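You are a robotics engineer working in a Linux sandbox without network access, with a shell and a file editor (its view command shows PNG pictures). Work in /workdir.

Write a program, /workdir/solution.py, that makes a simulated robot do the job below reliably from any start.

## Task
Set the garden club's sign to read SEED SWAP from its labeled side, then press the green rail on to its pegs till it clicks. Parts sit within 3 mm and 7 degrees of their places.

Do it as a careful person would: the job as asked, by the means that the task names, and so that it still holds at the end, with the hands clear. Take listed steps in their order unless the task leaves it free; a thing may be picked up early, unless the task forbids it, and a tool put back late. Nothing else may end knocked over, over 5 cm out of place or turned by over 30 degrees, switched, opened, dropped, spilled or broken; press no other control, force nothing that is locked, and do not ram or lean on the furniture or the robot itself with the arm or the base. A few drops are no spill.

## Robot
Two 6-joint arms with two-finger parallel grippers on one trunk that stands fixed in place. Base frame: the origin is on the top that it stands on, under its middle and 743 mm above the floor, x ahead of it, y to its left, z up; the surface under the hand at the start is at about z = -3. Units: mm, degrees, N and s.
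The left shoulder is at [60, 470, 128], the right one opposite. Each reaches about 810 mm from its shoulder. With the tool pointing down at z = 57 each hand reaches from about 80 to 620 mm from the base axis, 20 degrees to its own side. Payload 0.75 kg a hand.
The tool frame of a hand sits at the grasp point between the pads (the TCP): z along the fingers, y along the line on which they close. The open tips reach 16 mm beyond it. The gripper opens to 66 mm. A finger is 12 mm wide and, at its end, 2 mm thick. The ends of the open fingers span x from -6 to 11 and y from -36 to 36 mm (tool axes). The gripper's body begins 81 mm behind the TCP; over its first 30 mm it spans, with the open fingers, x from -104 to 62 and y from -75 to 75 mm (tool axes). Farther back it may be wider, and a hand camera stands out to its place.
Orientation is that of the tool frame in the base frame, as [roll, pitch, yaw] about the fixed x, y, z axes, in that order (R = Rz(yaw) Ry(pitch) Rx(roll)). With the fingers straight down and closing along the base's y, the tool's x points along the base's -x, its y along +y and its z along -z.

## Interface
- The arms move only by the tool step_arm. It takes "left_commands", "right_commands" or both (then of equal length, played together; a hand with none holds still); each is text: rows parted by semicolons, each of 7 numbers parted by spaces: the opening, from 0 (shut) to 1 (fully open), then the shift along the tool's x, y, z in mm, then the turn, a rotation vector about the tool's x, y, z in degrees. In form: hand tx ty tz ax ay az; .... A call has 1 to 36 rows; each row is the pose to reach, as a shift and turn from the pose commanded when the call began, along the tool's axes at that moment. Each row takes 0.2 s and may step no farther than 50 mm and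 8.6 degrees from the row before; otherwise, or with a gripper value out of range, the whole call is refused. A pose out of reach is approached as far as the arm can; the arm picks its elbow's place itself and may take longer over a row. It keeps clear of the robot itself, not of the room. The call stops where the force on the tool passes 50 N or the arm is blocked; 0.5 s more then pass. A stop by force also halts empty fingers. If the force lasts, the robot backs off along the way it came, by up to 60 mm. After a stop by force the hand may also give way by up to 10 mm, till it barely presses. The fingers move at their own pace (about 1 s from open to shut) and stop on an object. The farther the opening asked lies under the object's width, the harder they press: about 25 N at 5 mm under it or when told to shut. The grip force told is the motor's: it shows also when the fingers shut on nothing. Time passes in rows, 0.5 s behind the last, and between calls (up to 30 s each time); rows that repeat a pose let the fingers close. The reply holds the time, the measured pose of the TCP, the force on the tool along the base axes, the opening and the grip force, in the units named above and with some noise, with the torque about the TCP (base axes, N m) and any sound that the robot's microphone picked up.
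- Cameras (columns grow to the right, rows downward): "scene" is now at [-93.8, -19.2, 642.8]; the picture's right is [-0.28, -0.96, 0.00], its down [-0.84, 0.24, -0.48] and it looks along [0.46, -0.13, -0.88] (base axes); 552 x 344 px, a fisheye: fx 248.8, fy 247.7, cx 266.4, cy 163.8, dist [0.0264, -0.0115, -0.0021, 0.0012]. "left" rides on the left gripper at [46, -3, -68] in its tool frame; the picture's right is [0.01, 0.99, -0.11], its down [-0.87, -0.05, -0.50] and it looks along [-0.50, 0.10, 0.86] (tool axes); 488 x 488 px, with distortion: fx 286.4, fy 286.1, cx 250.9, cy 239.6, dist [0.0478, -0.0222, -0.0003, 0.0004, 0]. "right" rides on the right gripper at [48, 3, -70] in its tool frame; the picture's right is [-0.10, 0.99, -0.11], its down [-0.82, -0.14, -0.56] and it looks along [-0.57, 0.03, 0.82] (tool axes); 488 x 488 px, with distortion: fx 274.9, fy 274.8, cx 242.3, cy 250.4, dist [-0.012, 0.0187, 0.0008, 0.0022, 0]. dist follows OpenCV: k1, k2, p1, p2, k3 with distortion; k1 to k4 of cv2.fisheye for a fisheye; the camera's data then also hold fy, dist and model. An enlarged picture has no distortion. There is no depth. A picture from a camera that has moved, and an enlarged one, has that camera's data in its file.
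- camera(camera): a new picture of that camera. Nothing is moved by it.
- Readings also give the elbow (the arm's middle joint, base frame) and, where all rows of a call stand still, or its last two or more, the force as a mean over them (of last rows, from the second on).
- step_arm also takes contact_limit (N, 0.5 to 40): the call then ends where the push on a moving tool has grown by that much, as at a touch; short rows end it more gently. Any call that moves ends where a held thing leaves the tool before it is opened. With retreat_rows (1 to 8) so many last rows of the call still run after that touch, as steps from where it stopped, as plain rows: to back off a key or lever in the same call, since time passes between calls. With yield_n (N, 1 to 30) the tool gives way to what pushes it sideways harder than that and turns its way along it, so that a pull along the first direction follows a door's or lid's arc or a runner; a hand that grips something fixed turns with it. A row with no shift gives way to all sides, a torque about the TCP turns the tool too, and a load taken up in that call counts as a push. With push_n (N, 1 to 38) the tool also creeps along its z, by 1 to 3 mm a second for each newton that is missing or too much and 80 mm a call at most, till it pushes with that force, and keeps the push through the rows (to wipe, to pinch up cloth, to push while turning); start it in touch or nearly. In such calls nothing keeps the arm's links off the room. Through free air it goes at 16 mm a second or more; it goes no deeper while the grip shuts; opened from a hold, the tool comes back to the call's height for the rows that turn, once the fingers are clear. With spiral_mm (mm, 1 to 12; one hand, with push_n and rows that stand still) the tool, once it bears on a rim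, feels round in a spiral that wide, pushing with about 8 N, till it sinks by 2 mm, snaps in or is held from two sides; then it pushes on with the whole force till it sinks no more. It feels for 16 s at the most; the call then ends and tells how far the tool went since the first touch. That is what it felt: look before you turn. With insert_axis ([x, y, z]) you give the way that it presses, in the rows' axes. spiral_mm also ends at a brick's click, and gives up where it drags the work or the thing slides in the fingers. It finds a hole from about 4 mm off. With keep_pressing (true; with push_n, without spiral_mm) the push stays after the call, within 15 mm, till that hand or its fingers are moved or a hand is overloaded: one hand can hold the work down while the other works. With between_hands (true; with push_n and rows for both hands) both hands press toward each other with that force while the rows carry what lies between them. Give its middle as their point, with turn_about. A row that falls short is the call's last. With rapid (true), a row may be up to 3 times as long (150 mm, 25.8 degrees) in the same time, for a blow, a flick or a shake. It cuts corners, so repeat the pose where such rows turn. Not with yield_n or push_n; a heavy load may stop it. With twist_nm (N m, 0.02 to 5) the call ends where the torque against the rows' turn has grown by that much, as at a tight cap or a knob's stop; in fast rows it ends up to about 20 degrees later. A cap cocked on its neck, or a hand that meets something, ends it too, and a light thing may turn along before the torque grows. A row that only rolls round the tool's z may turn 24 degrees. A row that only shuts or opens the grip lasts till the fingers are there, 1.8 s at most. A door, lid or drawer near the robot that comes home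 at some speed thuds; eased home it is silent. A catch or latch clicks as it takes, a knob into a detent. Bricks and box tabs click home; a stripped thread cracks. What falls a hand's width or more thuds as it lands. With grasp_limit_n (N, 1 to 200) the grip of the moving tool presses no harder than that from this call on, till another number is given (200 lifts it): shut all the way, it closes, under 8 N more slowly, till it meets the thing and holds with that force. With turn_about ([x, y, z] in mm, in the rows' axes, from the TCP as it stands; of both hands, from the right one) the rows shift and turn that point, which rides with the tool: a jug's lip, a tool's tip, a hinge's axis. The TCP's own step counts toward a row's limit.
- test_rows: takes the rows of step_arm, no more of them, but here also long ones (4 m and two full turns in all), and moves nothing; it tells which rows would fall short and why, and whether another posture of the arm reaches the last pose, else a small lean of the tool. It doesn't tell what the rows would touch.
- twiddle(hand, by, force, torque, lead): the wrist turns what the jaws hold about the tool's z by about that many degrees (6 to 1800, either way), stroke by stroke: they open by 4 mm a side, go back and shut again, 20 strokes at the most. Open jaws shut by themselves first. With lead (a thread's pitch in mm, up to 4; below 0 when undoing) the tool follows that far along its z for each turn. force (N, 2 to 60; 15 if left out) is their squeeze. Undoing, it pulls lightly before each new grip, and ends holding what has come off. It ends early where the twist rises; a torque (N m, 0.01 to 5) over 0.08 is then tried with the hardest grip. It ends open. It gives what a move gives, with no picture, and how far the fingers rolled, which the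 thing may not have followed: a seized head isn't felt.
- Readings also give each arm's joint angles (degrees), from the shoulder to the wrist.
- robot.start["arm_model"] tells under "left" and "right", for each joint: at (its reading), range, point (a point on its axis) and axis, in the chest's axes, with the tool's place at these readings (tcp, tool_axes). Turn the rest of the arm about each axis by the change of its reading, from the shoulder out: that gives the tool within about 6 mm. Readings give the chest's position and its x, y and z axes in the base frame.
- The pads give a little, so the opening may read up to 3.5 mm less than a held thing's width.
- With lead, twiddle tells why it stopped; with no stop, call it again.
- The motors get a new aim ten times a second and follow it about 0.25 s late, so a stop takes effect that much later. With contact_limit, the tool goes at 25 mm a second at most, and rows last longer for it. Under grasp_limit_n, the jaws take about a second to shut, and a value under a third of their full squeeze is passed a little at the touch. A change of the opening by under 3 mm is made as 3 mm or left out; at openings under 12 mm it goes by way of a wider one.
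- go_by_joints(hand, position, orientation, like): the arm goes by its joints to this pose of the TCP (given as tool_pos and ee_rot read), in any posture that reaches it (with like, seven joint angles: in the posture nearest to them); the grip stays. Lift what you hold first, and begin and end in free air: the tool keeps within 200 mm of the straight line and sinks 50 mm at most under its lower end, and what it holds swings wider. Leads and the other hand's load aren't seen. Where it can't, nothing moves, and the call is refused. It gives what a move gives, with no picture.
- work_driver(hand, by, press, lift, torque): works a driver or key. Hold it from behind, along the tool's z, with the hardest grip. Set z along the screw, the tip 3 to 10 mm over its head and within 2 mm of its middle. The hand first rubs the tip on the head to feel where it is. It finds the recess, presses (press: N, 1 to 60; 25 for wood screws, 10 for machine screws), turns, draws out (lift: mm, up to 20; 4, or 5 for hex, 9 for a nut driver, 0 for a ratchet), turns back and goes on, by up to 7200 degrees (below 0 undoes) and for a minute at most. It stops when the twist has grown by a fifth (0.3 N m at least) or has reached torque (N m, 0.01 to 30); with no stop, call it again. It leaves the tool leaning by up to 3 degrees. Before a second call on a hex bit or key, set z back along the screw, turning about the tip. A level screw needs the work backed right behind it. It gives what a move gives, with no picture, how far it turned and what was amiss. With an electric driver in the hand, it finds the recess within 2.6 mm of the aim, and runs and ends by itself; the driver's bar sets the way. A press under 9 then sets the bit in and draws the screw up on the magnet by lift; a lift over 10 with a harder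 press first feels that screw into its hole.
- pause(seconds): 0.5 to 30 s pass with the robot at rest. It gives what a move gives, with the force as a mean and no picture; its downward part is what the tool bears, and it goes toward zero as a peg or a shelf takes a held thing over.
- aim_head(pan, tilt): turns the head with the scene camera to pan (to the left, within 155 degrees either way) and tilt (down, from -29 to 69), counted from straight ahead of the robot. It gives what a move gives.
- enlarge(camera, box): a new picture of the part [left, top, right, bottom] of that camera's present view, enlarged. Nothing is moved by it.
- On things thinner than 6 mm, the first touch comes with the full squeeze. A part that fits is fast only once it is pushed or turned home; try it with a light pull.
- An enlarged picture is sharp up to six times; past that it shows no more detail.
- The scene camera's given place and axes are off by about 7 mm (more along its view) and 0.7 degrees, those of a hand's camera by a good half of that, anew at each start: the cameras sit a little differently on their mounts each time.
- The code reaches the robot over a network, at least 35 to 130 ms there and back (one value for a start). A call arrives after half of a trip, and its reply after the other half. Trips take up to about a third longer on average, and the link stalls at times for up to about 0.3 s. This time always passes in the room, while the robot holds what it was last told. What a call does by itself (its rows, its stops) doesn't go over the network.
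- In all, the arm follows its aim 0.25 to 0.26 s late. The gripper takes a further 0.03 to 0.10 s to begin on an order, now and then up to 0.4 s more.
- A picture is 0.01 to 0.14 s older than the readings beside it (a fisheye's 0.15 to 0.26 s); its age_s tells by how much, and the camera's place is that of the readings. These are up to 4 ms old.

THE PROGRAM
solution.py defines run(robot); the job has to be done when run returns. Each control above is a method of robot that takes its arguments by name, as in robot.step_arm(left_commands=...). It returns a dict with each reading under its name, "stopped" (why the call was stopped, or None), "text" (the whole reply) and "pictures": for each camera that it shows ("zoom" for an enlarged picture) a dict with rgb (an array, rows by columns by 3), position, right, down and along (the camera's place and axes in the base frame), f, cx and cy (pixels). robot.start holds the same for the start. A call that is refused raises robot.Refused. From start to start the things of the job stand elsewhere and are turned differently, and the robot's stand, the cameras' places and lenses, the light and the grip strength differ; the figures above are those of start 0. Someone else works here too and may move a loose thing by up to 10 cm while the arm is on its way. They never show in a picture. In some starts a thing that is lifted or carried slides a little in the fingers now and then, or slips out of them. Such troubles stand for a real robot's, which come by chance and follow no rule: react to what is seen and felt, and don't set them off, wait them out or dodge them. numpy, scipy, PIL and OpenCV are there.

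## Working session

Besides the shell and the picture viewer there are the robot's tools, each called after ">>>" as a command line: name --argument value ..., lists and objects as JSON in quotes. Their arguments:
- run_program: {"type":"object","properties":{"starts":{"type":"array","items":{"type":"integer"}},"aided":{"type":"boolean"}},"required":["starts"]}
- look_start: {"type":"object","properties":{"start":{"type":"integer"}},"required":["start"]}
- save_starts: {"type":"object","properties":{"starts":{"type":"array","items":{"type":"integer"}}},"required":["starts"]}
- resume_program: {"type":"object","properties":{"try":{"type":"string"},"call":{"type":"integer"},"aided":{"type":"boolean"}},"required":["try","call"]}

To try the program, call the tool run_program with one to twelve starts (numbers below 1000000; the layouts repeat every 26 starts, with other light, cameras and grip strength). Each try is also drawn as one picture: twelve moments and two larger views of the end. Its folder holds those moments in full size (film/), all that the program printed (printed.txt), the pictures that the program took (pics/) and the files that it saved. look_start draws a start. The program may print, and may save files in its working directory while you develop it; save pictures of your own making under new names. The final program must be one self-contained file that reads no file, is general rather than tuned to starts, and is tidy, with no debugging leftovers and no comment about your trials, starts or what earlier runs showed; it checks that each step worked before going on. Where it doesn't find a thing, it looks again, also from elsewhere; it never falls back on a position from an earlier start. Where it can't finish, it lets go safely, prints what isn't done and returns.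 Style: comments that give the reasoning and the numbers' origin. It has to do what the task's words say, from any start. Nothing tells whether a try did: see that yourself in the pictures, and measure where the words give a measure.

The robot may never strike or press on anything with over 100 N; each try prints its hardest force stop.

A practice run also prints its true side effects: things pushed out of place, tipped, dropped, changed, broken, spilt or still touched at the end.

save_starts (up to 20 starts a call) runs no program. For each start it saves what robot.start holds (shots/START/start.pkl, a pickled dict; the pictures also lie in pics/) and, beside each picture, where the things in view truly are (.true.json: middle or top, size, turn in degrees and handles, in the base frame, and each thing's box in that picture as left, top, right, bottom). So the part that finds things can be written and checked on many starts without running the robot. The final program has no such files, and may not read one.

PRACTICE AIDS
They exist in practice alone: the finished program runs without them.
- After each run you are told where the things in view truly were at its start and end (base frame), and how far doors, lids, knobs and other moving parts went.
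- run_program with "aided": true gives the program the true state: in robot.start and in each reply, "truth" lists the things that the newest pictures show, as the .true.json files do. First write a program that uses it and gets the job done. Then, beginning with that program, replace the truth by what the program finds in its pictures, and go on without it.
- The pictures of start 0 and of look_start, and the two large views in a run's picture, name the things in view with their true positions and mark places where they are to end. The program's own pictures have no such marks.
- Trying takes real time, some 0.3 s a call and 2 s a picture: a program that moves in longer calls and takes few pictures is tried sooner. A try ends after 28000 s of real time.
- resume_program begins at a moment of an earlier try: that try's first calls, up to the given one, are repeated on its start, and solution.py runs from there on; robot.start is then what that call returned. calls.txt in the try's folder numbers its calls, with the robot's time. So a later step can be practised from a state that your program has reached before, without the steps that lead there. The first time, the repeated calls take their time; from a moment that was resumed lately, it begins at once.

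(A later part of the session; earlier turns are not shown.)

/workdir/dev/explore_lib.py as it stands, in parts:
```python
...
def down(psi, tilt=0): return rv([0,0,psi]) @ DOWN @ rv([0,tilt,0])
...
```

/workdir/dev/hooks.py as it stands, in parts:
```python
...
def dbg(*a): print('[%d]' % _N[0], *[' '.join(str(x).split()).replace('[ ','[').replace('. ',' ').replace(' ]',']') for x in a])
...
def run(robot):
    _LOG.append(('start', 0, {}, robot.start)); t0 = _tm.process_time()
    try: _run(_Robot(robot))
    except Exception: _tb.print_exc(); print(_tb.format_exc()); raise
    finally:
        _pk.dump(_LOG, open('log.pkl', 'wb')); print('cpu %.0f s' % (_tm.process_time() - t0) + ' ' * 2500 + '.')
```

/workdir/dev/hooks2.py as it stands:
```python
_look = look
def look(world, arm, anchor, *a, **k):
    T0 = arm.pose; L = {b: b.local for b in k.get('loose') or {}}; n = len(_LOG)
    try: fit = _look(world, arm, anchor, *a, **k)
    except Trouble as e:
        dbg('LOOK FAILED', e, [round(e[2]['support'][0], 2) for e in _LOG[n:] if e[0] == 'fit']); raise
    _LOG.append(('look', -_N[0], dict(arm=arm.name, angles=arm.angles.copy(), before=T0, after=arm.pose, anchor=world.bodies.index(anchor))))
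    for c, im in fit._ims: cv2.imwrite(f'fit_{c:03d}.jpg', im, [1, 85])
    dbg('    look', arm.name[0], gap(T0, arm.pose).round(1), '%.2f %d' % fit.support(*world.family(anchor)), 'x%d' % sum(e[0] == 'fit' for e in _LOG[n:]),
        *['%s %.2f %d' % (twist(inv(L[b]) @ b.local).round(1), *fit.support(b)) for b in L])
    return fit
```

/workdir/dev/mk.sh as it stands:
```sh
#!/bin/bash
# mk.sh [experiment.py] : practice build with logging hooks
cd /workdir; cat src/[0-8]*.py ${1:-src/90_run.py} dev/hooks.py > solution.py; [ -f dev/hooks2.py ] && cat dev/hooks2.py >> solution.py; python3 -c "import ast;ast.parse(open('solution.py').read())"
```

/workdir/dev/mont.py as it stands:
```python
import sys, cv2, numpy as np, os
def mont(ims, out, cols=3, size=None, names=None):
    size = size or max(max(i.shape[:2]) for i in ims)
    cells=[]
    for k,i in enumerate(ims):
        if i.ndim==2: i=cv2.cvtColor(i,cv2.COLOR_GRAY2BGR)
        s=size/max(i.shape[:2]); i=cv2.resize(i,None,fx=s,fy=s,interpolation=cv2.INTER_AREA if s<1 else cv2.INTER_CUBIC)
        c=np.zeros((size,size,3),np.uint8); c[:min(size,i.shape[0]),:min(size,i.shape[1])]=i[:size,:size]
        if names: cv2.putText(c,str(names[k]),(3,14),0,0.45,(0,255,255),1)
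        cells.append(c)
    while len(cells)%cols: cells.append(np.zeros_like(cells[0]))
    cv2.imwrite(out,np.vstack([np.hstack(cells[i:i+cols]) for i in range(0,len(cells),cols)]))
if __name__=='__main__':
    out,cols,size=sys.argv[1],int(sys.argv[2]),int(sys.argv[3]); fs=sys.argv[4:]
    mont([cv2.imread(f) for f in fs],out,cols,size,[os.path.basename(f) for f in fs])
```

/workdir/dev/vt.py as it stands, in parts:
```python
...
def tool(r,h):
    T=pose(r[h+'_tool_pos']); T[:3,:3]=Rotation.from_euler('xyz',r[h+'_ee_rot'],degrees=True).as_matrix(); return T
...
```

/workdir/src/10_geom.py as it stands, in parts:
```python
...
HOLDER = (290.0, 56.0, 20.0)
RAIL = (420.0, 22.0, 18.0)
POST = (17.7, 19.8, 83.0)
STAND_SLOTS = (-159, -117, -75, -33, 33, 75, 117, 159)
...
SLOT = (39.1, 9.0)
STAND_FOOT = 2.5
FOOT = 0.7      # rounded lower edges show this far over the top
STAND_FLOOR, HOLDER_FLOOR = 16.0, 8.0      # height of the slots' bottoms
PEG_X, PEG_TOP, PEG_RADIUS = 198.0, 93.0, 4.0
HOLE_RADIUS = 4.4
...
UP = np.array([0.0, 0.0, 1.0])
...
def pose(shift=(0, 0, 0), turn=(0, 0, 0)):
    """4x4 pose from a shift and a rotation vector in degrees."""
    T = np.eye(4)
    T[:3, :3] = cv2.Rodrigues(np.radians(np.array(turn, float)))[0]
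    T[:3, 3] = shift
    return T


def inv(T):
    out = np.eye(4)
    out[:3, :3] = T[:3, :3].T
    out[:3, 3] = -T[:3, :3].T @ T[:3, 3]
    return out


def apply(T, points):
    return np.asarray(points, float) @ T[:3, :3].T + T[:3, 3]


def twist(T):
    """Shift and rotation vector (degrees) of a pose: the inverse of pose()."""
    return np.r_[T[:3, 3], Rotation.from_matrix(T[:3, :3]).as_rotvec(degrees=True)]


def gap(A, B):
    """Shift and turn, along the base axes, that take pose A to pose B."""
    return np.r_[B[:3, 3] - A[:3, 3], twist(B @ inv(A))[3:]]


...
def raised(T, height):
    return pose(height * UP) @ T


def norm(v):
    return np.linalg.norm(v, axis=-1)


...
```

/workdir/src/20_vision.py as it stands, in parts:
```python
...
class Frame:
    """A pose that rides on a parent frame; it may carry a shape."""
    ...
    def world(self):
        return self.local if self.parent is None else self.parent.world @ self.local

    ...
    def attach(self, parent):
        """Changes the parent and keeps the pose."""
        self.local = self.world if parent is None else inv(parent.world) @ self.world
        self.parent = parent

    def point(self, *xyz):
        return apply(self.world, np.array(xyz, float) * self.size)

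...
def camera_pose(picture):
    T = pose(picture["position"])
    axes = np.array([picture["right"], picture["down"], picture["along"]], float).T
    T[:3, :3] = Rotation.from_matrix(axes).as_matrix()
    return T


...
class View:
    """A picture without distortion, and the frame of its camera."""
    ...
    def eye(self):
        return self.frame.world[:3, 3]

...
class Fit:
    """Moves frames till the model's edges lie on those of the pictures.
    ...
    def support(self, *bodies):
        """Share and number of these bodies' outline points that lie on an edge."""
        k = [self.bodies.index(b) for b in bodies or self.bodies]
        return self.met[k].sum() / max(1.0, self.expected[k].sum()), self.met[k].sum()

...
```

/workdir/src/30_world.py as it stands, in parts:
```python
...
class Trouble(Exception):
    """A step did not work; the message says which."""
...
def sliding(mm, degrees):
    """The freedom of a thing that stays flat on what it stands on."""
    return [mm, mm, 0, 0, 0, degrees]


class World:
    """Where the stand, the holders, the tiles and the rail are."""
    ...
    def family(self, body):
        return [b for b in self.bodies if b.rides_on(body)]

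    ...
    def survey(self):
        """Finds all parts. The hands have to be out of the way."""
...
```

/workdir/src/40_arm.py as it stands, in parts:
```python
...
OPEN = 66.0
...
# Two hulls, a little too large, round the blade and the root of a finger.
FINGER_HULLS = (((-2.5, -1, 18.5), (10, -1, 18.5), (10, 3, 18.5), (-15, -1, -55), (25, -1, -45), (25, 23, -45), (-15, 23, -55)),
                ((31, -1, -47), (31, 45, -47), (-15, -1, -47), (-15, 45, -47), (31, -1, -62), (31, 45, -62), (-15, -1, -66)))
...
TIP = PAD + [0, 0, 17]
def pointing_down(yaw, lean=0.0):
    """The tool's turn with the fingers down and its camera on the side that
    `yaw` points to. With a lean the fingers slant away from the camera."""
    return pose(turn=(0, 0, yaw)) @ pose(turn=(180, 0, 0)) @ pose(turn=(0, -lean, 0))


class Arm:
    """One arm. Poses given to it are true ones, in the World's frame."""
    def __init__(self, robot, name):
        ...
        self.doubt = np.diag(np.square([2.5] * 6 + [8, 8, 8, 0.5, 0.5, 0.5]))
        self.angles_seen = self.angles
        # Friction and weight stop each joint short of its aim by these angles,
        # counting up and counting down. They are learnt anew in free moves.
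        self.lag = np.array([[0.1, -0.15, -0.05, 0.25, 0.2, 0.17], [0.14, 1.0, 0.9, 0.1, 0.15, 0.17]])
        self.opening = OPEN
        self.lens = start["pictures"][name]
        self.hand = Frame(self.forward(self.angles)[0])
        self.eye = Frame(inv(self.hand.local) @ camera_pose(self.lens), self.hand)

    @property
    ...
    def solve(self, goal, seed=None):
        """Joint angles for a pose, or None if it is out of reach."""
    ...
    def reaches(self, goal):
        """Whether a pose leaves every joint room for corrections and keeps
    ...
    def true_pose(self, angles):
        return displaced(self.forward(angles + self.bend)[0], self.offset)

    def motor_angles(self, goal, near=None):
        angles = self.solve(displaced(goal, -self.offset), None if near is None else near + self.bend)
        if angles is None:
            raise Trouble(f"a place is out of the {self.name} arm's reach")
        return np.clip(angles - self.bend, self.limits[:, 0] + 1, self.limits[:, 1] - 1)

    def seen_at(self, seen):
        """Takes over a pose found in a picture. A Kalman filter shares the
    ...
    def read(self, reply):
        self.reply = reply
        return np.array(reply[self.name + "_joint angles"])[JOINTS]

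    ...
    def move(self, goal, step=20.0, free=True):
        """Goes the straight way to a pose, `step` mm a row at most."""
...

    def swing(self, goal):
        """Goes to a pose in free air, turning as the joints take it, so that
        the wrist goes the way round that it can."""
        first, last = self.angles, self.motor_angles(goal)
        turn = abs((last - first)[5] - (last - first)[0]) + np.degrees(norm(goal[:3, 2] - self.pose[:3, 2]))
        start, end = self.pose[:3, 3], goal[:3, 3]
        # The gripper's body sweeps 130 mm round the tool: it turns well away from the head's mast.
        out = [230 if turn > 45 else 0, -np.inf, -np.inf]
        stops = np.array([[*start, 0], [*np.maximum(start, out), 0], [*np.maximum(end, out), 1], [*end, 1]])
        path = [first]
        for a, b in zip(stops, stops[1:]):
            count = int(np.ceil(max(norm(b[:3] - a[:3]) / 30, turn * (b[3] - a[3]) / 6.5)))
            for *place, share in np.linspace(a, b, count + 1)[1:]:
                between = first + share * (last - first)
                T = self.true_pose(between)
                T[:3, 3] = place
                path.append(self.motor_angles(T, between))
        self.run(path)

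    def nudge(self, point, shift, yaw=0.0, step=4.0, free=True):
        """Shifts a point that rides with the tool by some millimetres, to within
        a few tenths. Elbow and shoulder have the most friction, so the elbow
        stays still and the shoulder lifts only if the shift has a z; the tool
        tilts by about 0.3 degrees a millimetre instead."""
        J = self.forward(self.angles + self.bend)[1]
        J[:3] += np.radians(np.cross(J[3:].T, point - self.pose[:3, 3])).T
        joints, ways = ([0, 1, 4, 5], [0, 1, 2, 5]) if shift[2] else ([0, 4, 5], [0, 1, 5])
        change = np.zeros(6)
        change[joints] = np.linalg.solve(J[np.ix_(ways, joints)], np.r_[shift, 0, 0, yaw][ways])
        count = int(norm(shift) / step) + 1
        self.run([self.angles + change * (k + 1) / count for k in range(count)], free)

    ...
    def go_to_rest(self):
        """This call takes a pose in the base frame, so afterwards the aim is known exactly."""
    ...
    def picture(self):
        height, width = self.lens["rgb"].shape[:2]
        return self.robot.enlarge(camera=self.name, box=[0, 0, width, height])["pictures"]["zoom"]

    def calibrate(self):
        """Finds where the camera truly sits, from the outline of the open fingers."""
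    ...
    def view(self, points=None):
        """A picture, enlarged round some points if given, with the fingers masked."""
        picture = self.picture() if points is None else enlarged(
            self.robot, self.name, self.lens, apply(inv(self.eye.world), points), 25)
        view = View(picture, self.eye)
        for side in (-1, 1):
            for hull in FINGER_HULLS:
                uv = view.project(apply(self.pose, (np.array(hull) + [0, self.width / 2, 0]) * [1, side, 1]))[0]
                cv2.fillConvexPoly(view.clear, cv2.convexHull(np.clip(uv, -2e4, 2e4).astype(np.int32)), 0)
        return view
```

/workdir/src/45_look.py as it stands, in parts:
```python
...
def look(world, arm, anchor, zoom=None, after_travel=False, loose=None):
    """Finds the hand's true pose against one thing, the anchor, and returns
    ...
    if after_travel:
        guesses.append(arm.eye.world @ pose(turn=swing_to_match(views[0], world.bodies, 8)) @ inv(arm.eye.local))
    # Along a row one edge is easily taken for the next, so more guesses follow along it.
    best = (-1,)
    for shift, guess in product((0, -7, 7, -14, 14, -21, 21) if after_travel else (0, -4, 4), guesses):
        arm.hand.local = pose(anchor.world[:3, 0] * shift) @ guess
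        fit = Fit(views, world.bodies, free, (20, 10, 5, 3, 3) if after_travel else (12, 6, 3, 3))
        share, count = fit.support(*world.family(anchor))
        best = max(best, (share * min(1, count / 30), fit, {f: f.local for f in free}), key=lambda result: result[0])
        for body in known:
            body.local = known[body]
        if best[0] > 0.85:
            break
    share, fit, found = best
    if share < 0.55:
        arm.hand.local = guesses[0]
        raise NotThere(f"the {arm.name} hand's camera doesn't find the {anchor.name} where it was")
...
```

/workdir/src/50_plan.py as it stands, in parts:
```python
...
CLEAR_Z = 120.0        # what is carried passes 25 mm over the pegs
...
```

```bash
cd /workdir && python3 - <<'E'
p='src/10_geom.py'; s=open(p).read()
s=s.replace("POST = (17.7, 19.8, 83.0)","POST = (17.5, 19.6, 82.2)").replace("198.0, 93.0, 4.0","197.3, 93.0, 4.0").replace("RAIL = (420.0, 22.0","RAIL = (420.0, 22.2")
s=s.replace("STAND_FOOT = 2.5\nFOOT = 0.7      # rounded lower edges show this far over the top","FOOT, STAND_FOOT = 0.7, 2.5      # rounded lower edges show this far over the table")
open(p,'w').write(s)
p='src/40_arm.py'; s=open(p).read()
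a=s.index("    def swing(self"); b=s.index("    def nudge(self")
s=s[:a]+'''    def swing(self, goal):
        """Goes to a pose in free air by the joints, so that the wrist turns
        the way round that it can. Such a path bulges upwards, never down."""
        stops = np.array([self.angles] * 2 + [self.motor_angles(goal)] * 2)
        if abs(np.diff(stops[:, 5] - stops[:, 0])[1]) > 45:
            # The gripper's body sweeps 130 mm round the tool. At 68 degrees
            # of the first joint the tool is 230 mm from the head's mast.
            stops[1:3, 0] = np.minimum(stops[1:3, 0], 68)
        path = []
        for a, b in zip(stops, stops[1:]):
            poses = [self.true_pose(angles) for angles in np.linspace(a, b, 5)]
            ways = np.array([gap(A, B) for A, B in zip(poses, poses[1:])])
            count = int(np.ceil(4 * max(norm(ways[:, :3]).max() / 32, norm(ways[:, 3:]).max() / 6.5) - 1e-3))
            path += list(np.linspace(a, b, count + 1)[1:])
        self.run(path or [self.angles])

'''+s[b:]
a=s.index("FINGER_HULLS ="); b=s.index("PAD = ")
s=s[:a]+'''FINGER_HULLS = (((-2.5, -0.5, 18.5), (10, -0.5, 18.5), (10, 3, 18.5), (-15, 0.5, -55), (25, 0.5, -45), (25, 23, -45), (-15, 23, -55)),
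                ((31, 4, -47), (31, 45, -47), (-15, 1, -47), (-15, 45, -47), (31, 4, -62), (31, 45, -62), (-15, 1, -66)))
'''+s[b:]
s=s.replace('''        self.eye = Frame(inv(self.hand.local) @ camera_pose(self.lens), self.hand)
''','''        self.given_mount = inv(self.hand.local) @ camera_pose(self.lens)
        self.eye = Frame(self.given_mount, self.hand)
''')
s=s.replace('''        view = View(picture, self.eye)
        for side in (-1, 1):
            for hull''','''        # The picture's camera pose is a later and finer reading of the joints than the move's reply.
        self.angles = self.solve(camera_pose(picture) @ inv(self.given_mount), self.angles)
        self.hand.local = self.true_pose(self.angles)
        view = View(picture, self.eye)
        for side in (-1, 1):
            for hull''')
open(p,'w').write(s)
E
cat > src/70_rail.py <<'E'
# ------------------------------------------------------------------- the rail
RAIL_IN_HAND = [4.0, 0.3, 1.0, 1.0, 1.5, 0.4]
TIP_CLEARANCE = 3.5      # fingertips over the rail's underside


def rail_grip(x, side, lean):
    """The tool's pose in the rail's frame, with the fingers on its long sides."""
    return pose([x, 0, TIP_CLEARANCE]) @ pointing_down(90 - 90 * side, lean) @ pose(-TIP)


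def rail_seat(world):
    """The rail's pose on the posts; either end may go on either peg."""
    stand = world.stand
    turned = stand.world[:3, 0] @ world.rail.world[:3, 0] < 0
    return stand.world @ pose([0, 0, POST[2] * stand.size], (0, 0, 180 * turned))


def choose_rail_grip(world, arms):
    """The grip nearest to upright and to the middle with which one arm reaches both rail and stand."""
    options = sorted(product((0, -20, 20, -40, 40), (1, -1), (0, 12, -12, 24, -24)),
                     key=lambda option: abs(option[0]) + abs(option[2]))
    for option, arm in product(options, sorted(arms, key=lambda arm: -arm.side * world.stand.world[1, 3])):
        grip = rail_grip(*option)
        poses = (world.rail.world, raised(world.rail.world, 50), raised(rail_seat(world), 45))
        if all(arm.reaches(T @ grip) for T in poses):
            dbg('rail grip', arm.name, option)
            return arm, grip
    raise Trouble("no arm reaches both the rail and the stand")


def within_reach(arm, goal):
    """That pose, or one drawn towards the shoulder till the arm reaches it."""
    inwards = (arm.pivots[0] - goal[:3, 3]) * [1, 1, 0]
    for distance in range(0, 150, 10):
        drawn = pose(inwards / norm(inwards) * distance) @ goal
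        if arm.reaches(drawn):
            return drawn
    return goal


def end_views(world):
    """Close pictures of both posts by the scene camera."""
    return [View(world.picture([world.stand.point(end * x, y, z) for x in (150, 215) for y in (-30, 30) for z in (30, 125)], 3), world.eye)
            for end in (-1, 1)]


def look_at_rail(world, arm, reaches=(8, 4, 3)):
    free = {arm.hand: [3, 3, 3, 0.7, 0.7, 0.7], world.rail: RAIL_IN_HAND, world.stand: sliding(0.3, 0.1)}
    fit = Fit([arm.view()] + end_views(world), world.family(world.stand) + [world.rail], free, reaches)
    arm.seen_at(arm.pose)
    seat = rail_seat(world)
    dbg('rail', twist(inv(seat) @ world.rail.world), [(apply(inv(seat), world.rail.point(x, 0, 0)) - [x * world.scale, 0, 0]).round(1).tolist() for x in (-PEG_X, PEG_X)], 'inhand', twist(world.rail.local)[:3], '%.2f %d' % fit.support(world.rail), arm.reply[arm.name + '_wrist_force'])
    return fit


def pick_rail(world, arm, grip):
    rail = world.rail
    goal = rail.world @ grip
    arm.opening = OPEN
    arm.swing(within_reach(arm, raised(goal, 150)))
    look(world, arm, rail, after_travel=True)
    arm.opening = 48.0
    arm.move(raised(goal, 35))
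    look(world, arm, rail)
    arm.move(goal, 8)
    for _ in range(4):
        look(world, arm, rail)
        off = gap(arm.pose, goal)
        dbg('pick off', rail.world[:3, :3].T @ off[:3], rail.world[:3, :3].T @ off[3:])
        if norm(off[:2]) < 2 and off[2] > -1.5 and abs(off[5]) < 1:
            break
        arm.nudge(apply(arm.pose, TIP), off[:3] * [1, 1, off[2] < -1], off[5])
    arm.grip(0.0)
    dbg('width', arm.width)
    look(world, arm, rail)
    rail.attach(arm.hand)
    arm.move(raised(arm.pose, 45), 8)
    arm.move(within_reach(arm, raised(goal, CLEAR_Z + 10)), 12)


E
cat > dev/x3.py <<'E'
def run(robot):
    arms=[Arm(robot,'left'),Arm(robot,'right')]
    for a in arms:
        a.calibrate(); a.go_to_rest()
    w=World(robot); views=w.survey()
    dbg('scale',w.scale, _TR['sign stand']['size'][0]/420)
    e=w.eye.local
    f=Fit(end_views(w)+views[:1],w.family(w.stand),{w.eye:[7,7,7,.7,.7,.7]}); dbg(twist(inv(e)@w.eye.local),f.support())
    arm,grip=choose_rail_grip(w,arms)
    pick_rail(w,arm,grip)
    rail=w.rail
    above=lambda h: raised(rail_seat(w),h)@inv(rail.local)
    arm.swing(above(45)); look(w,arm,w.stand,after_travel=True); look_at_rail(w,arm,(30,15,8,4,3))
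    arm.move(above(18),8)
    for _ in range(6):
        look_at_rail(w,arm,(15,8,4,3)); off=gap(rail.world,rail_seat(w)); t=_TR['top rail']; dbg(t['centre'],t['yaw'],t['tilt'],t['foot_top_z'])
        if norm(off[:2])<.6 and abs(off[5])<.15: break
        arm.nudge(rail.point(0,0,0),off[:3]*[1,1,0],off[5])
    for _ in range(5):
        arm.nudge(rail.point(0,0,0),-4.5*UP,step=2.5,free=False); look_at_rail(w,arm,(15,8,4,3)); t=_TR['top rail']; dbg(t['centre'],t['yaw'],t['tilt'],t['foot_top_z'])
E
dev/mk.sh dev/x3.py
```

```text
(no output)
```

>>> run_program --starts '[0,5]' --aided true

```text
start 0: the program crashed; ended at 19 s after 19 calls; force stops 0; side effects: none; picture: runs/007_start0/film.png
truly, at the start (base frame, mm): sign stand middle [150.0, 81.0, 46.0], turned -96.0 degrees; letter p tile middle [261.0, 293.0, 40.0], turned 93.0 degrees; letter e tile middle [264.0, 234.0, 40.0], turned 93.0 degrees; letter s tile middle [245.0, -260.0, 40.0], turned 98.0 degrees; letter w tile middle [225.0, -84.0, 40.0], turned -82.0 degrees; letter d tile middle [251.0, -319.0, 40.0], turned 96.0 degrees; letter s tile middle [238.0, -201.0, 40.0], turned 96.0 degrees; letter a tile middle [274.0, 57.0, 40.0], turned -88.0 degrees; letter e tile middle [271.0, 116.0, 40.0], turned 92.0 degrees; top rail middle [397.0, -52.0, 7.0], turned -90.0 degrees; letter r tile middle [232.0, -143.0, 40.0], turned -84.0 degrees; letter b tile middle [267.0, 175.0, 40.0], turned -87.0 degrees; letter holder middle [238.0, -201.0, 8.0], turned -84.0 degrees; letter holder middle [267.0, 175.0, 8.0], turned -87.0 degrees
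truly, at the end (base frame, mm): sign stand middle [150.0, 81.0, 46.0], turned -96.0 degrees; letter p tile middle [261.0, 293.0, 40.0], turned 93.0 degrees; letter e tile middle [264.0, 234.0, 40.0], turned 93.0 degrees; letter s tile middle [245.0, -260.0, 40.0], turned 98.0 degrees; letter w tile middle [225.0, -84.0, 40.0], turned -82.0 degrees; letter d tile middle [251.0, -319.0, 40.0], turned 96.0 degrees; letter s tile middle [238.0, -201.0, 40.0], turned 96.0 degrees; letter a tile middle [274.0, 57.0, 40.0], turned -88.0 degrees; letter e tile middle [271.0, 116.0, 40.0], turned 92.0 degrees; top rail middle [397.0, -52.0, 7.0], turned -90.0 degrees; letter r tile middle [232.0, -143.0, 40.0], turned -84.0 degrees; letter holder middle [238.0, -201.0, 8.0], turned -84.0 degrees; letter holder middle [267.0, 175.0, 8.0], turned -87.0 degrees; letter b tile middle [267.0, 175.0, 40.0], turned -87.0 degrees
                                                                                                                                                                                                                                                                                                                                                                                                                                                                                                                                                                                                                                                                                                                                                                                                                                                                                                                                                                                                                                                                                                                                                                                                                                                                                                                                                                                                                                                                                                                             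                                                                                                                                  .
Traceback (most recent call last):
  File "solution.py", line 1277, in run
    try: _run(_Robot(robot))
         ~~~~^^^^^^^^^^^^^^^
  File "solution.py", line 1215, in run
    pick_rail(w,arm,grip)
    ~~~~~~~~~^^^^^^^^^^^^
  File "solution.py", line 1192, in pick_rail
    look(world, arm, rail)
    ~~~~^^^^^^^^^^^^^^^^^^
  File "solution.py", line 1284, in look
    try: fit = _look(world, arm, anchor, *a, **k)
               ~~~~~^^^^^^^^^^^^^^^^^^^^^^^^^^^^^
  File "solution.py", line 941, in look
    raise NotThere(f"the {arm.name} hand's camera doesn't find the {anchor.name} where it was")
<run_path>.NotThere: the right hand's camera doesn't find the rail where it was

start 5: the program crashed; ended at 13 s after 15 calls; force stops 0; side effects: none; picture: runs/007_start5/film.png
truly, at the start (base frame, mm): sign stand middle [157.0, -11.0, 40.0], turned 91.0 degrees; letter p tile middle [257.0, 77.0, 33.0], turned -87.0 degrees; letter e tile middle [245.0, 316.0, 33.0], turned 93.0 degrees; letter s tile middle [329.0, -324.0, 33.0], turned -87.0 degrees; letter w tile middle [254.0, 136.0, 33.0], turned -85.0 degrees; letter d tile middle [323.0, -204.0, 33.0], turned 93.0 degrees; letter s tile middle [317.0, -84.0, 33.0], turned 93.0 degrees; letter a tile middle [248.0, 256.0, 33.0], turned -88.0 degrees; letter e tile middle [326.0, -264.0, 33.0], turned -87.0 degrees; top rail middle [409.0, 7.0, 0.0], turned 93.0 degrees; letter b tile middle [251.0, 196.0, 33.0], turned -87.0 degrees; letter holder middle [251.0, 196.0, 1.0], turned -87.0 degrees; letter r tile middle [320.0, -144.0, 33.0], turned -87.0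 degrees; letter holder middle [323.0, -204.0, 1.0], turned -87.0 degrees
truly, at the end (base frame, mm): sign stand middle [157.0, -11.0, 40.0], turned 91.0 degrees; letter p tile middle [257.0, 77.0, 33.0], turned -87.0 degrees; letter e tile middle [245.0, 316.0, 33.0], turned 93.0 degrees; letter s tile middle [329.0, -324.0, 33.0], turned -87.0 degrees; letter w tile middle [254.0, 136.0, 33.0], turned -85.0 degrees; letter d tile middle [323.0, -204.0, 33.0], turned 93.0 degrees; letter s tile middle [317.0, -84.0, 33.0], turned 93.0 degrees; letter a tile middle [248.0, 256.0, 33.0], turned -88.0 degrees; letter e tile middle [326.0, -264.0, 33.0], turned -87.0 degrees; top rail middle [409.0, 7.0, 0.0], turned 93.0 degrees; letter r tile middle [320.0, -144.0, 33.0], turned -87.0 degrees; letter holder middle [323.0, -204.0, 1.0], turned -87.0 degrees; letter b tile middle [251.0, 196.0, 33.0], turned -87.0 degrees; letter holder middle [251.0, 196.0, 1.0], turned -87.0 degrees
                                                                                                                                                                                                                                                                                                                                                                                                                                                                                                                                                                                                                                                                                                                                                                                                                                                                                                                                                                                                                                                                                                                                                                                                                                                                                                                                                                                                                                                   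                                                                                                                                                                      .
Traceback (most recent call last):
  File "solution.py", line 1277, in run
    try: _run(_Robot(robot))
         ~~~~^^^^^^^^^^^^^^^
  File "solution.py", line 1215, in run
    pick_rail(w,arm,grip)
    ~~~~~~~~~^^^^^^^^^^^^
  File "solution.py", line 1186, in pick_rail
    look(world, arm, rail, after_travel=True)
    ~~~~^^^^^^^^^^^^^^^^^^^^^^^^^^^^^^^^^^^^^
  File "solution.py", line 1284, in look
    try: fit = _look(world, arm, anchor, *a, **k)
               ~~~~~^^^^^^^^^^^^^^^^^^^^^^^^^^^^^
  File "solution.py", line 941, in look
    raise NotThere(f"the {arm.name} hand's camera doesn't find the {anchor.name} where it was")
<run_path>.NotThere: the right hand's camera doesn't find the rail where it was
```

```bash
cd /workdir; cut -c1-190 runs/007_start*/printed.txt
```

```text
[11] scale 1.0329523429011518 1.0547619047619048
[13] [-0.09 -0.15 -0.53 -0.01 -0 0.01] (np.float64(0.9768457857931583), np.float64(278.4010489510481))
[13] rail grip right (0, 1, 12)
[15] look r [-3.1 -7.6 -0.2 -0.2 0.8 -1.3] 1.00 18 x14
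[17] look r [0.8 -1.7 1.1 -0.3 0.2 -0.2] 1.00 19 x3
[19] LOOK FAILED the right hand's camera doesn't find the rail where it was [np.float64(0.87), np.float64(0.91), np.float64(0.81)]
Traceback (most recent call last):
  File "solution.py", line 1277, in run
    try: _run(_Robot(robot))
         ~~~~^^^^^^^^^^^^^^^
  File "solution.py", line 1215, in run
    pick_rail(w,arm,grip)
    ~~~~~~~~~^^^^^^^^^^^^
  File "solution.py", line 1192, in pick_rail
    look(world, arm, rail)
    ~~~~^^^^^^^^^^^^^^^^^^
  File "solution.py", line 1284, in look
    try: fit = _look(world, arm, anchor, *a, **k)
               ~~~~~^^^^^^^^^^^^^^^^^^^^^^^^^^^^^
  File "solution.py", line 941, in look
    raise NotThere(f"the {arm.name} hand's camera doesn't find the {anchor.name} where it was")
<run_path>.NotThere: the right hand's camera doesn't find the rail where it was
Traceback (most recent call last):
  File "solution.py", line 1277, in run
    try: _run(_Robot(robot))
         ~~~~^^^^^^^^^^^^^^^
  File "solution.py", line 1215, in run
    pick_rail(w,arm,grip)
    ~~~~~~~~~^^^^^^^^^^^^
  File "solution.py", line 1192, in pick_rail
    look(world, arm, rail)
    ~~~~^^^^^^^^^^^^^^^^^^
  File "solution.py", line 1284, in look
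    try: fit = _look(world, arm, anchor, *a, **k)
               ~~~~~^^^^^^^^^^^^^^^^^^^^^^^^^^^^^
  File "solution.py", line 941, in look
    raise NotThere(f"the {arm.name} hand's camera doesn't find the {anchor.name} where it was")
<run_path>.NotThere: the right hand's camera doesn't find the rail where it was

cpu 4 s                                                                                                                                                                                       
Traceback (most recent call last):
  File "solution.py", line 1277, in run
    try: _run(_Robot(robot))
         ~~~~^^^^^^^^^^^^^^^
  File "solution.py", line 1215, in run
    pick_rail(w,arm,grip)
    ~~~~~~~~~^^^^^^^^^^^^
  File "solution.py", line 1192, in pick_rail
    look(world, arm, rail)
    ~~~~^^^^^^^^^^^^^^^^^^
  File "solution.py", line 1284, in look
    try: fit = _look(world, arm, anchor, *a, **k)
               ~~~~~^^^^^^^^^^^^^^^^^^^^^^^^^^^^^
  File "solution.py", line 941, in look
    raise NotThere(f"the {arm.name} hand's camera doesn't find the {anchor.name} where it was")
<run_path>.NotThere: the right hand's camera doesn't find the rail where it was
[11] scale 1.0563422360094143 1.0714285714285714
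[13] [-0.51 -1.6 -0.68 -0.13 0.05 0] (np.float64(0.9568153585544941), np.float64(267.9083003952573))
[13] rail grip right (0, 1, 12)
[15] LOOK FAILED the right hand's camera doesn't find the rail where it was [np.float64(0.28), np.float64(0.92), np.float64(0.36), np.float64(0.92), np.float64(0.26), np.float64(0.92), np.fl
Traceback (most recent call last):
  File "solution.py", line 1277, in run
    try: _run(_Robot(robot))
         ~~~~^^^^^^^^^^^^^^^
  File "solution.py", line 1215, in run
    pick_rail(w,arm,grip)
    ~~~~~~~~~^^^^^^^^^^^^
  File "solution.py", line 1186, in pick_rail
    look(world, arm, rail, after_travel=True)
    ~~~~^^^^^^^^^^^^^^^^^^^^^^^^^^^^^^^^^^^^^
  File "solution.py", line 1284, in look
    try: fit = _look(world, arm, anchor, *a, **k)
               ~~~~~^^^^^^^^^^^^^^^^^^^^^^^^^^^^^
  File "solution.py", line 941, in look
    raise NotThere(f"the {arm.name} hand's camera doesn't find the {anchor.name} where it was")
<run_path>.NotThere: the right hand's camera doesn't find the rail where it was
Traceback (most recent call last):
  File "solution.py", line 1277, in run
    try: _run(_Robot(robot))
         ~~~~^^^^^^^^^^^^^^^
  File "solution.py", line 1215, in run
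    pick_rail(w,arm,grip)
    ~~~~~~~~~^^^^^^^^^^^^
  File "solution.py", line 1186, in pick_rail
    look(world, arm, rail, after_travel=True)
    ~~~~^^^^^^^^^^^^^^^^^^^^^^^^^^^^^^^^^^^^^
  File "solution.py", line 1284, in look
    try: fit = _look(world, arm, anchor, *a, **k)
               ~~~~~^^^^^^^^^^^^^^^^^^^^^^^^^^^^^
  File "solution.py", line 941, in look
    raise NotThere(f"the {arm.name} hand's camera doesn't find the {anchor.name} where it was")
<run_path>.NotThere: the right hand's camera doesn't find the rail where it was

cpu 3 s                                                                                                                                                                                       
Traceback (most recent call last):
  File "solution.py", line 1277, in run
    try: _run(_Robot(robot))
         ~~~~^^^^^^^^^^^^^^^
  File "solution.py", line 1215, in run
    pick_rail(w,arm,grip)
    ~~~~~~~~~^^^^^^^^^^^^
  File "solution.py", line 1186, in pick_rail
    look(world, arm, rail, after_travel=True)
    ~~~~^^^^^^^^^^^^^^^^^^^^^^^^^^^^^^^^^^^^^
  File "solution.py", line 1284, in look
    try: fit = _look(world, arm, anchor, *a, **k)
               ~~~~~^^^^^^^^^^^^^^^^^^^^^^^^^^^^^
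  File "solution.py", line 941, in look
    raise NotThere(f"the {arm.name} hand's camera doesn't find the {anchor.name} where it was")
<run_path>.NotThere: the right hand's camera doesn't find the rail where it was
```

```bash
cd /workdir && sed -i 's|count / 30|count / 10|' src/45_look.py && python3 - <<'E'
p='/workdir/dev/hooks.py'; s=open(p).read()
s=s.replace("except Exception: _tb.print_exc(); print(_tb.format_exc()); raise","except Exception as e: print('CRASH', repr(e), [(f.name, f.lineno) for f in _tb.extract_tb(e.__traceback__)])")
open(p,'w').write(s)
p='/workdir/dev/hooks2.py'; s=open(p).read()
s=s.replace("[round(e[2]['support'][0], 2) for","[round(float(e[2]['support'][0]), 2) for")
open(p,'w').write(s)
E
dev/mk.sh dev/x3.py; python3 dev/mont.py tmp/b.png 3 560 runs/007_start0/fit_0{12,13,15,17,19}.jpg runs/007_start5/fit_015.jpg
```

```text
(no output)
```

View /workdir/tmp/b.png

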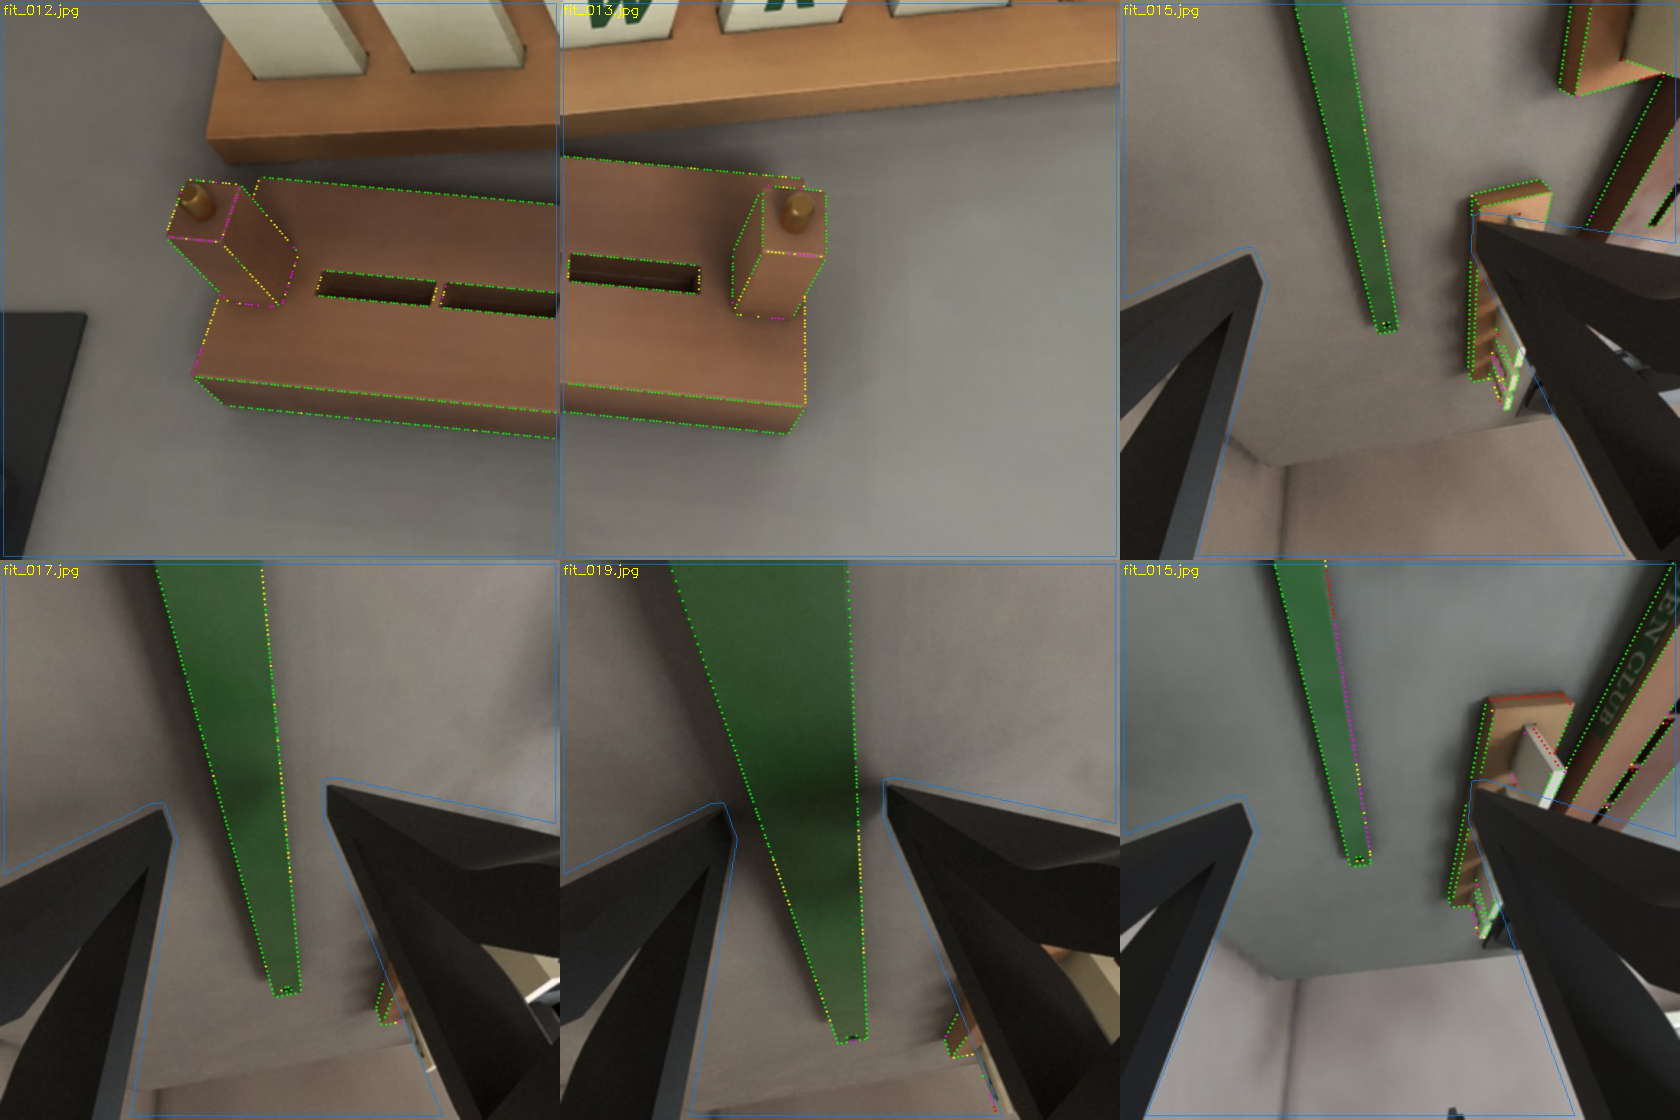

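>>> run_program --starts '[5]' --aided true

```text
start 5: the program ran to its end; ended at 46 s after 73 calls; force stops 0; side effects: sign rail is still touched; picture: runs/008_start5/film.png
truly, at the start (base frame, mm): sign stand middle [157.0, -11.0, 40.0], turned 91.0 degrees; letter p tile middle [257.0, 77.0, 33.0], turned -87.0 degrees; letter e tile middle [245.0, 316.0, 33.0], turned 93.0 degrees; letter s tile middle [329.0, -324.0, 33.0], turned -87.0 degrees; letter w tile middle [254.0, 136.0, 33.0], turned -85.0 degrees; letter d tile middle [323.0, -204.0, 33.0], turned 93.0 degrees; letter s tile middle [317.0, -84.0, 33.0], turned 93.0 degrees; letter a tile middle [248.0, 256.0, 33.0], turned -88.0 degrees; letter e tile middle [326.0, -264.0, 33.0], turned -87.0 degrees; top rail middle [409.0, 7.0, 0.0], turned 93.0 degrees; letter b tile middle [251.0, 196.0, 33.0], turned -87.0 degrees; letter holder middle [251.0, 196.0, 1.0], turned -87.0 degrees; letter r tile middle [320.0, -144.0, 33.0], turned -87.0 degrees; letter holder middle [323.0, -204.0, 1.0], turned -87.0 degrees
truly, at the end (base frame, mm): sign stand middle [157.0, -11.0, 40.0], turned 91.0 degrees; letter p tile middle [257.0, 77.0, 33.0], turned -87.0 degrees; letter e tile middle [245.0, 316.0, 33.0], turned 93.0 degrees; letter w tile middle [254.0, 136.0, 33.0], turned -85.0 degrees; letter a tile middle [248.0, 256.0, 33.0], turned -88.0 degrees; top rail middle [157.0, -11.0, 89.0], turned 91.0 degrees; letter b tile middle [251.0, 196.0, 33.0], turned -87.0 degrees; letter holder middle [251.0, 196.0, 1.0], turned -87.0 degrees; letter holder middle [323.0, -204.0, 1.0], turned -87.0 degrees
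                                                                                                                                                                                                                                                                                                                                                                                                                                                                                                                                                                                                                                                                                                                                                                                                                                                                                                                                                                                                                                                                                                                                                                                                                                                                                                                                                                                                                                                                                                                                                                                                                                                                                                                                                                                                                                                                                                                                                                                                                                                                                                                                                                                                                                                                                                                                                                                                                                                                                                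                                                                                                  .
```

```bash
cd /workdir; cut -c1-190 runs/008_start*/printed.txt
```

```text
[11] scale 1.0563422360094143 1.0714285714285714
[13] [-0.51 -1.6 -0.68 -0.13 0.05 0] (np.float64(0.9568153585544941), np.float64(267.9083003952573))
[13] rail grip right (0, 1, 12)
[15] look r [-12.1 2.5 10.4 3.4 1.8 0.1] 0.78 16 x14
[17] look r [-2.1 -3.1 2.2 -0.6 -0.5 -0.2] 1.00 19 x1
[19] look r [0.2 -1.1 -0.5 0.3 -0 0.2] 1.00 17 x1
[19] pick off [-1.17 -0.2 0.62] [-0.19 -0.13 -0.26]
[20] width 23.0
[21] look r [-0.5 1.1 0.2 0.1 0.4 -0] 0.94 15 x1
[25] look r [3.6 6.3 -0.3 -0.5 0.3 -0] 1.00 6 x14
[28] rail [-6.06 3.73 46.31 -0.66 -0.25 -0.28] [[-6.1, 4.7, 45.4], [-6.1, 2.7, 47.2]] inhand [3.98 -0.18 18.73] 0.98 96 [4.3, 16.8, 0.2]
[32] rail [-0.53 2.82 19.04 0.25 -0.28 -0.4] [[-0.5, 4.3, 18.0], [-0.5, 1.4, 20.0]] inhand [2.93 -0.29 18.99] 0.98 97 [4.0, 14.8, -0.9]
[32] [160.0, -11.0, 106.0] 91.0 0 [96.0, 116.0]
[36] rail [0.81 0.21 18.19 0.34 -0.53 0.38] [[0.8, -1.2, 16.3], [0.8, 1.6, 20.1]] inhand [2.78 -0.31 19.26] 0.95 94 [3.6, 11.5, -3.9]
[36] [157.0, -13.0, 105.0] 91.0 0 [95.0, 116.0]
[40] rail [0.06 0.44 18.33 0.38 -0.34 0.34] [[0.1, -0.8, 17.1], [0.1, 1.7, 19.6]] inhand [2.83 -0.32 19.22] 0.95 94 [3.9, 12.6, -1.6]
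[40] [157.0, -12.0, 105.0] 91.0 0 [95.0, 115.0]
[44] rail [0.06 0.45 18.31 0.38 -0.34 0.34] [[0.1, -0.8, 17.1], [0.1, 1.7, 19.6]] inhand [2.85 -0.33 19.22] 0.97 96 [3.8, 12.8, -2.3]
[44] [157.0, -12.0, 105.0] 91.0 0 [95.0, 115.0]
[48] rail [0.07 0.52 18.28 0.4 -0.44 -0.28] [[0.1, 1.5, 16.7], [0.1, -0.5, 19.9]] inhand [2.53 -0.33 19.24] 0.96 93 [0.8, 6.9, -4.8]
[48] [157.0, -12.0, 105.0] 91.0 0 [95.0, 115.0]
[52] rail [0.04 -0.65 18.23 0.37 -0.51 -0.26] [[0.0, 0.3, 16.4], [0.0, -1.6, 20.1]] inhand [2.33 -0.32 19.41] 0.98 96 [2.2, 3.0, -5.7]
[52] [156.0, -12.0, 105.0] 91.0 0 [95.0, 115.0]
[57] rail [0.34 0.77 13.82 0.39 -0.7 -0.04] [[0.4, 0.9, 11.3], [0.3, 0.6, 16.4]] inhand [2.88 -0.32 19.21] 0.99 96 [-0.4, -0.1, 3.1]
[57] [158.0, -12.0, 101.0] 91.0 1 [89.0, 112.0]
[61] rail [-0.06 0.89 10.14 0.32 -0.9 -0.01] [[-0.0, 1.0, 6.9], [-0.1, 0.8, 13.4]] inhand [2.85 -0.3 19.07] 0.99 95 [-0.5, 1.7, 3.8]
[61] [158.0, -11.0, 97.0] 91.0 1 [84.0, 110.0]
[65] rail [-0.28 0.68 6.69 0.16 -1.1 -0.03] [[-0.2, 0.8, 2.7], [-0.3, 0.6, 10.7]] inhand [3.1 -0.27 18.98] 1.00 96 [-0.8, 1.3, 3.4]
[65] [158.0, -11.0, 93.0] 91.0 1 [80.0, 107.0]
[69] rail [-0.75 0.67 4.32 0.15 -1.25 -0.06] [[-0.7, 0.9, -0.2], [-0.8, 0.4, 8.9]] inhand [2.88 -0.29 19.06] 0.97 94 [0.0, -3.1, 5.8]
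[69] [158.0, -11.0, 91.0] 91.0 1 [77.0, 105.0]
[73] rail [-0.82 0.44 2.77 -0.09 -0.83 -0.12] [[-0.8, 0.9, -0.2], [-0.8, 0.0, 5.8]] inhand [3.14 -0.27 18.98] 0.98 94 [-1.1, -5.0, 5.6]
[73] [157.0, -11.0, 89.0] 91.0 1 [77.0, 101.0]
cpu 7 s                                                                                                                                                                                       
```

```bash
cd /workdir && cat > solution.py <<'E'
import numpy as np
from scipy.spatial.transform import Rotation
def run(robot):
    r=robot.camera(camera='scene')
    r=robot.pause(seconds=0.5)
    R=Rotation.from_euler('xyz',r['right_ee_rot'],degrees=True).as_matrix()
    d=R.T@[0,0,-1]
    for k in range(10):
        r=robot.step_arm(right_commands=';'.join('0 %.2f %.2f %.2f 0 0 0'%tuple(d*z) for z in (2,4,4)))
        t=[x for x in robot.camera(camera='scene')['truth'] if 'rail' in x['name']][0]
        print(k,r['right_tool_pos'],r['right_wrist_force'],t['centre'],t['foot_top_z'],r['stopped'],[l for l in r['text'].split('\n') if not l.startswith(('time','left','right','chest','head'))],[k for k in r if not k.startswith(('time','left','right','chest','head'))] if 'lick' in r['text'] else '')
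E
python3 dev/mont.py tmp/b.png 3 560 runs/008_start5/fit_0{42,43,44,71,72,73}.jpg
```

```text
(no output)
```

>>> resume_program --try "008_start5" --call 73 --aided true

```text
start 5: the program ran to its end; ended at 60 s after 22 calls; force stops 1, the hardest at 58 N; side effects: sign rail is still touched; picture: runs/009_start5/film.png
truly, at the start (base frame, mm): sign stand middle [157.0, -11.0, 40.0], turned 91.0 degrees; letter p tile middle [257.0, 77.0, 33.0], turned -87.0 degrees; letter e tile middle [245.0, 316.0, 33.0], turned 93.0 degrees; letter s tile middle [329.0, -324.0, 33.0], turned -87.0 degrees; letter w tile middle [254.0, 136.0, 33.0], turned -85.0 degrees; letter d tile middle [323.0, -204.0, 33.0], turned 93.0 degrees; letter s tile middle [317.0, -84.0, 33.0], turned 93.0 degrees; letter a tile middle [248.0, 256.0, 33.0], turned -88.0 degrees; letter e tile middle [326.0, -264.0, 33.0], turned -87.0 degrees; top rail middle [409.0, 7.0, 0.0], turned 93.0 degrees; letter b tile middle [251.0, 196.0, 33.0], turned -87.0 degrees; letter holder middle [251.0, 196.0, 1.0], turned -87.0 degrees; letter r tile middle [320.0, -144.0, 33.0], turned -87.0 degrees; letter holder middle [323.0, -204.0, 1.0], turned -87.0 degrees
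truly, at the end (base frame, mm): sign stand middle [157.0, -11.0, 40.0], turned 91.0 degrees; letter p tile middle [257.0, 77.0, 33.0], turned -87.0 degrees; letter e tile middle [245.0, 316.0, 33.0], turned 93.0 degrees; letter w tile middle [254.0, 136.0, 33.0], turned -85.0 degrees; letter a tile middle [248.0, 256.0, 33.0], turned -88.0 degrees; top rail middle [157.0, -11.0, 87.0], turned 91.0 degrees; letter b tile middle [251.0, 196.0, 33.0], turned -87.0 degrees; letter holder middle [251.0, 196.0, 1.0], turned -87.0 degrees; letter holder middle [323.0, -204.0, 1.0], turned -87.0 degrees
0 [162.4, -9.7, 92.1] [-1.0, -2.7, 9.8] [158.0, -11.0, 88.0] [77.0, 99.0] None [] 
1 [162.1, -10.3, 91.2] [-2.0, -7.2, 15.9] [157.0, -11.0, 87.0] [77.0, 96.0] None ['heard: snap'] 
2 [162.1, -10.3, 91.2] [-1.8, -6.4, 21.9] [157.0, -11.0, 87.0] [77.0, 96.0] None [] 
3 [162.0, -10.3, 91.3] [-4.1, -16.5, 24.7] [157.0, -11.0, 87.0] [77.0, 96.0] None [] 
4 [162.1, -10.3, 91.3] [-3.4, -14.4, 34.5] [157.0, -11.0, 87.0] [77.0, 96.0] None [] 
5 [162.0, -10.3, 91.3] [-4.5, -17.2, 39.7] [157.0, -11.0, 87.0] [77.0, 96.0] None [] 
6 [161.9, -10.3, 91.0] [-1.1, -4.6, -5.2] [157.0, -11.0, 87.0] [77.0, 96.0] stopped in row 3 (right hand): the force on the tool passed its limit at 58 N (the readings are from after the stop); the commanded pose is now the measured one ['stops so far: 1, the hardest at 58 N', 'stopped in row 3 (right hand): the force on the tool passed its limit at 58 N (the readings are from after the stop); the commanded pose is now the measured one'] 
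7 [161.9, -10.4, 91.0] [-1.1, -2.8, 2.9] [157.0, -11.0, 87.0] [77.0, 96.0] None ['stops so far: 1, the hardest at 58 N'] 
8 [161.9, -10.4, 91.0] [0.7, -0.2, 14.0] [157.0, -11.0, 87.0] [77.0, 96.0] None ['stops so far: 1, the hardest at 58 N'] 
9 [161.9, -10.4, 91.0] [-0.4, -4.7, 19.0] [157.0, -11.0, 87.0] [77.0, 96.0] None ['stops so far: 1, the hardest at 58 N']
```

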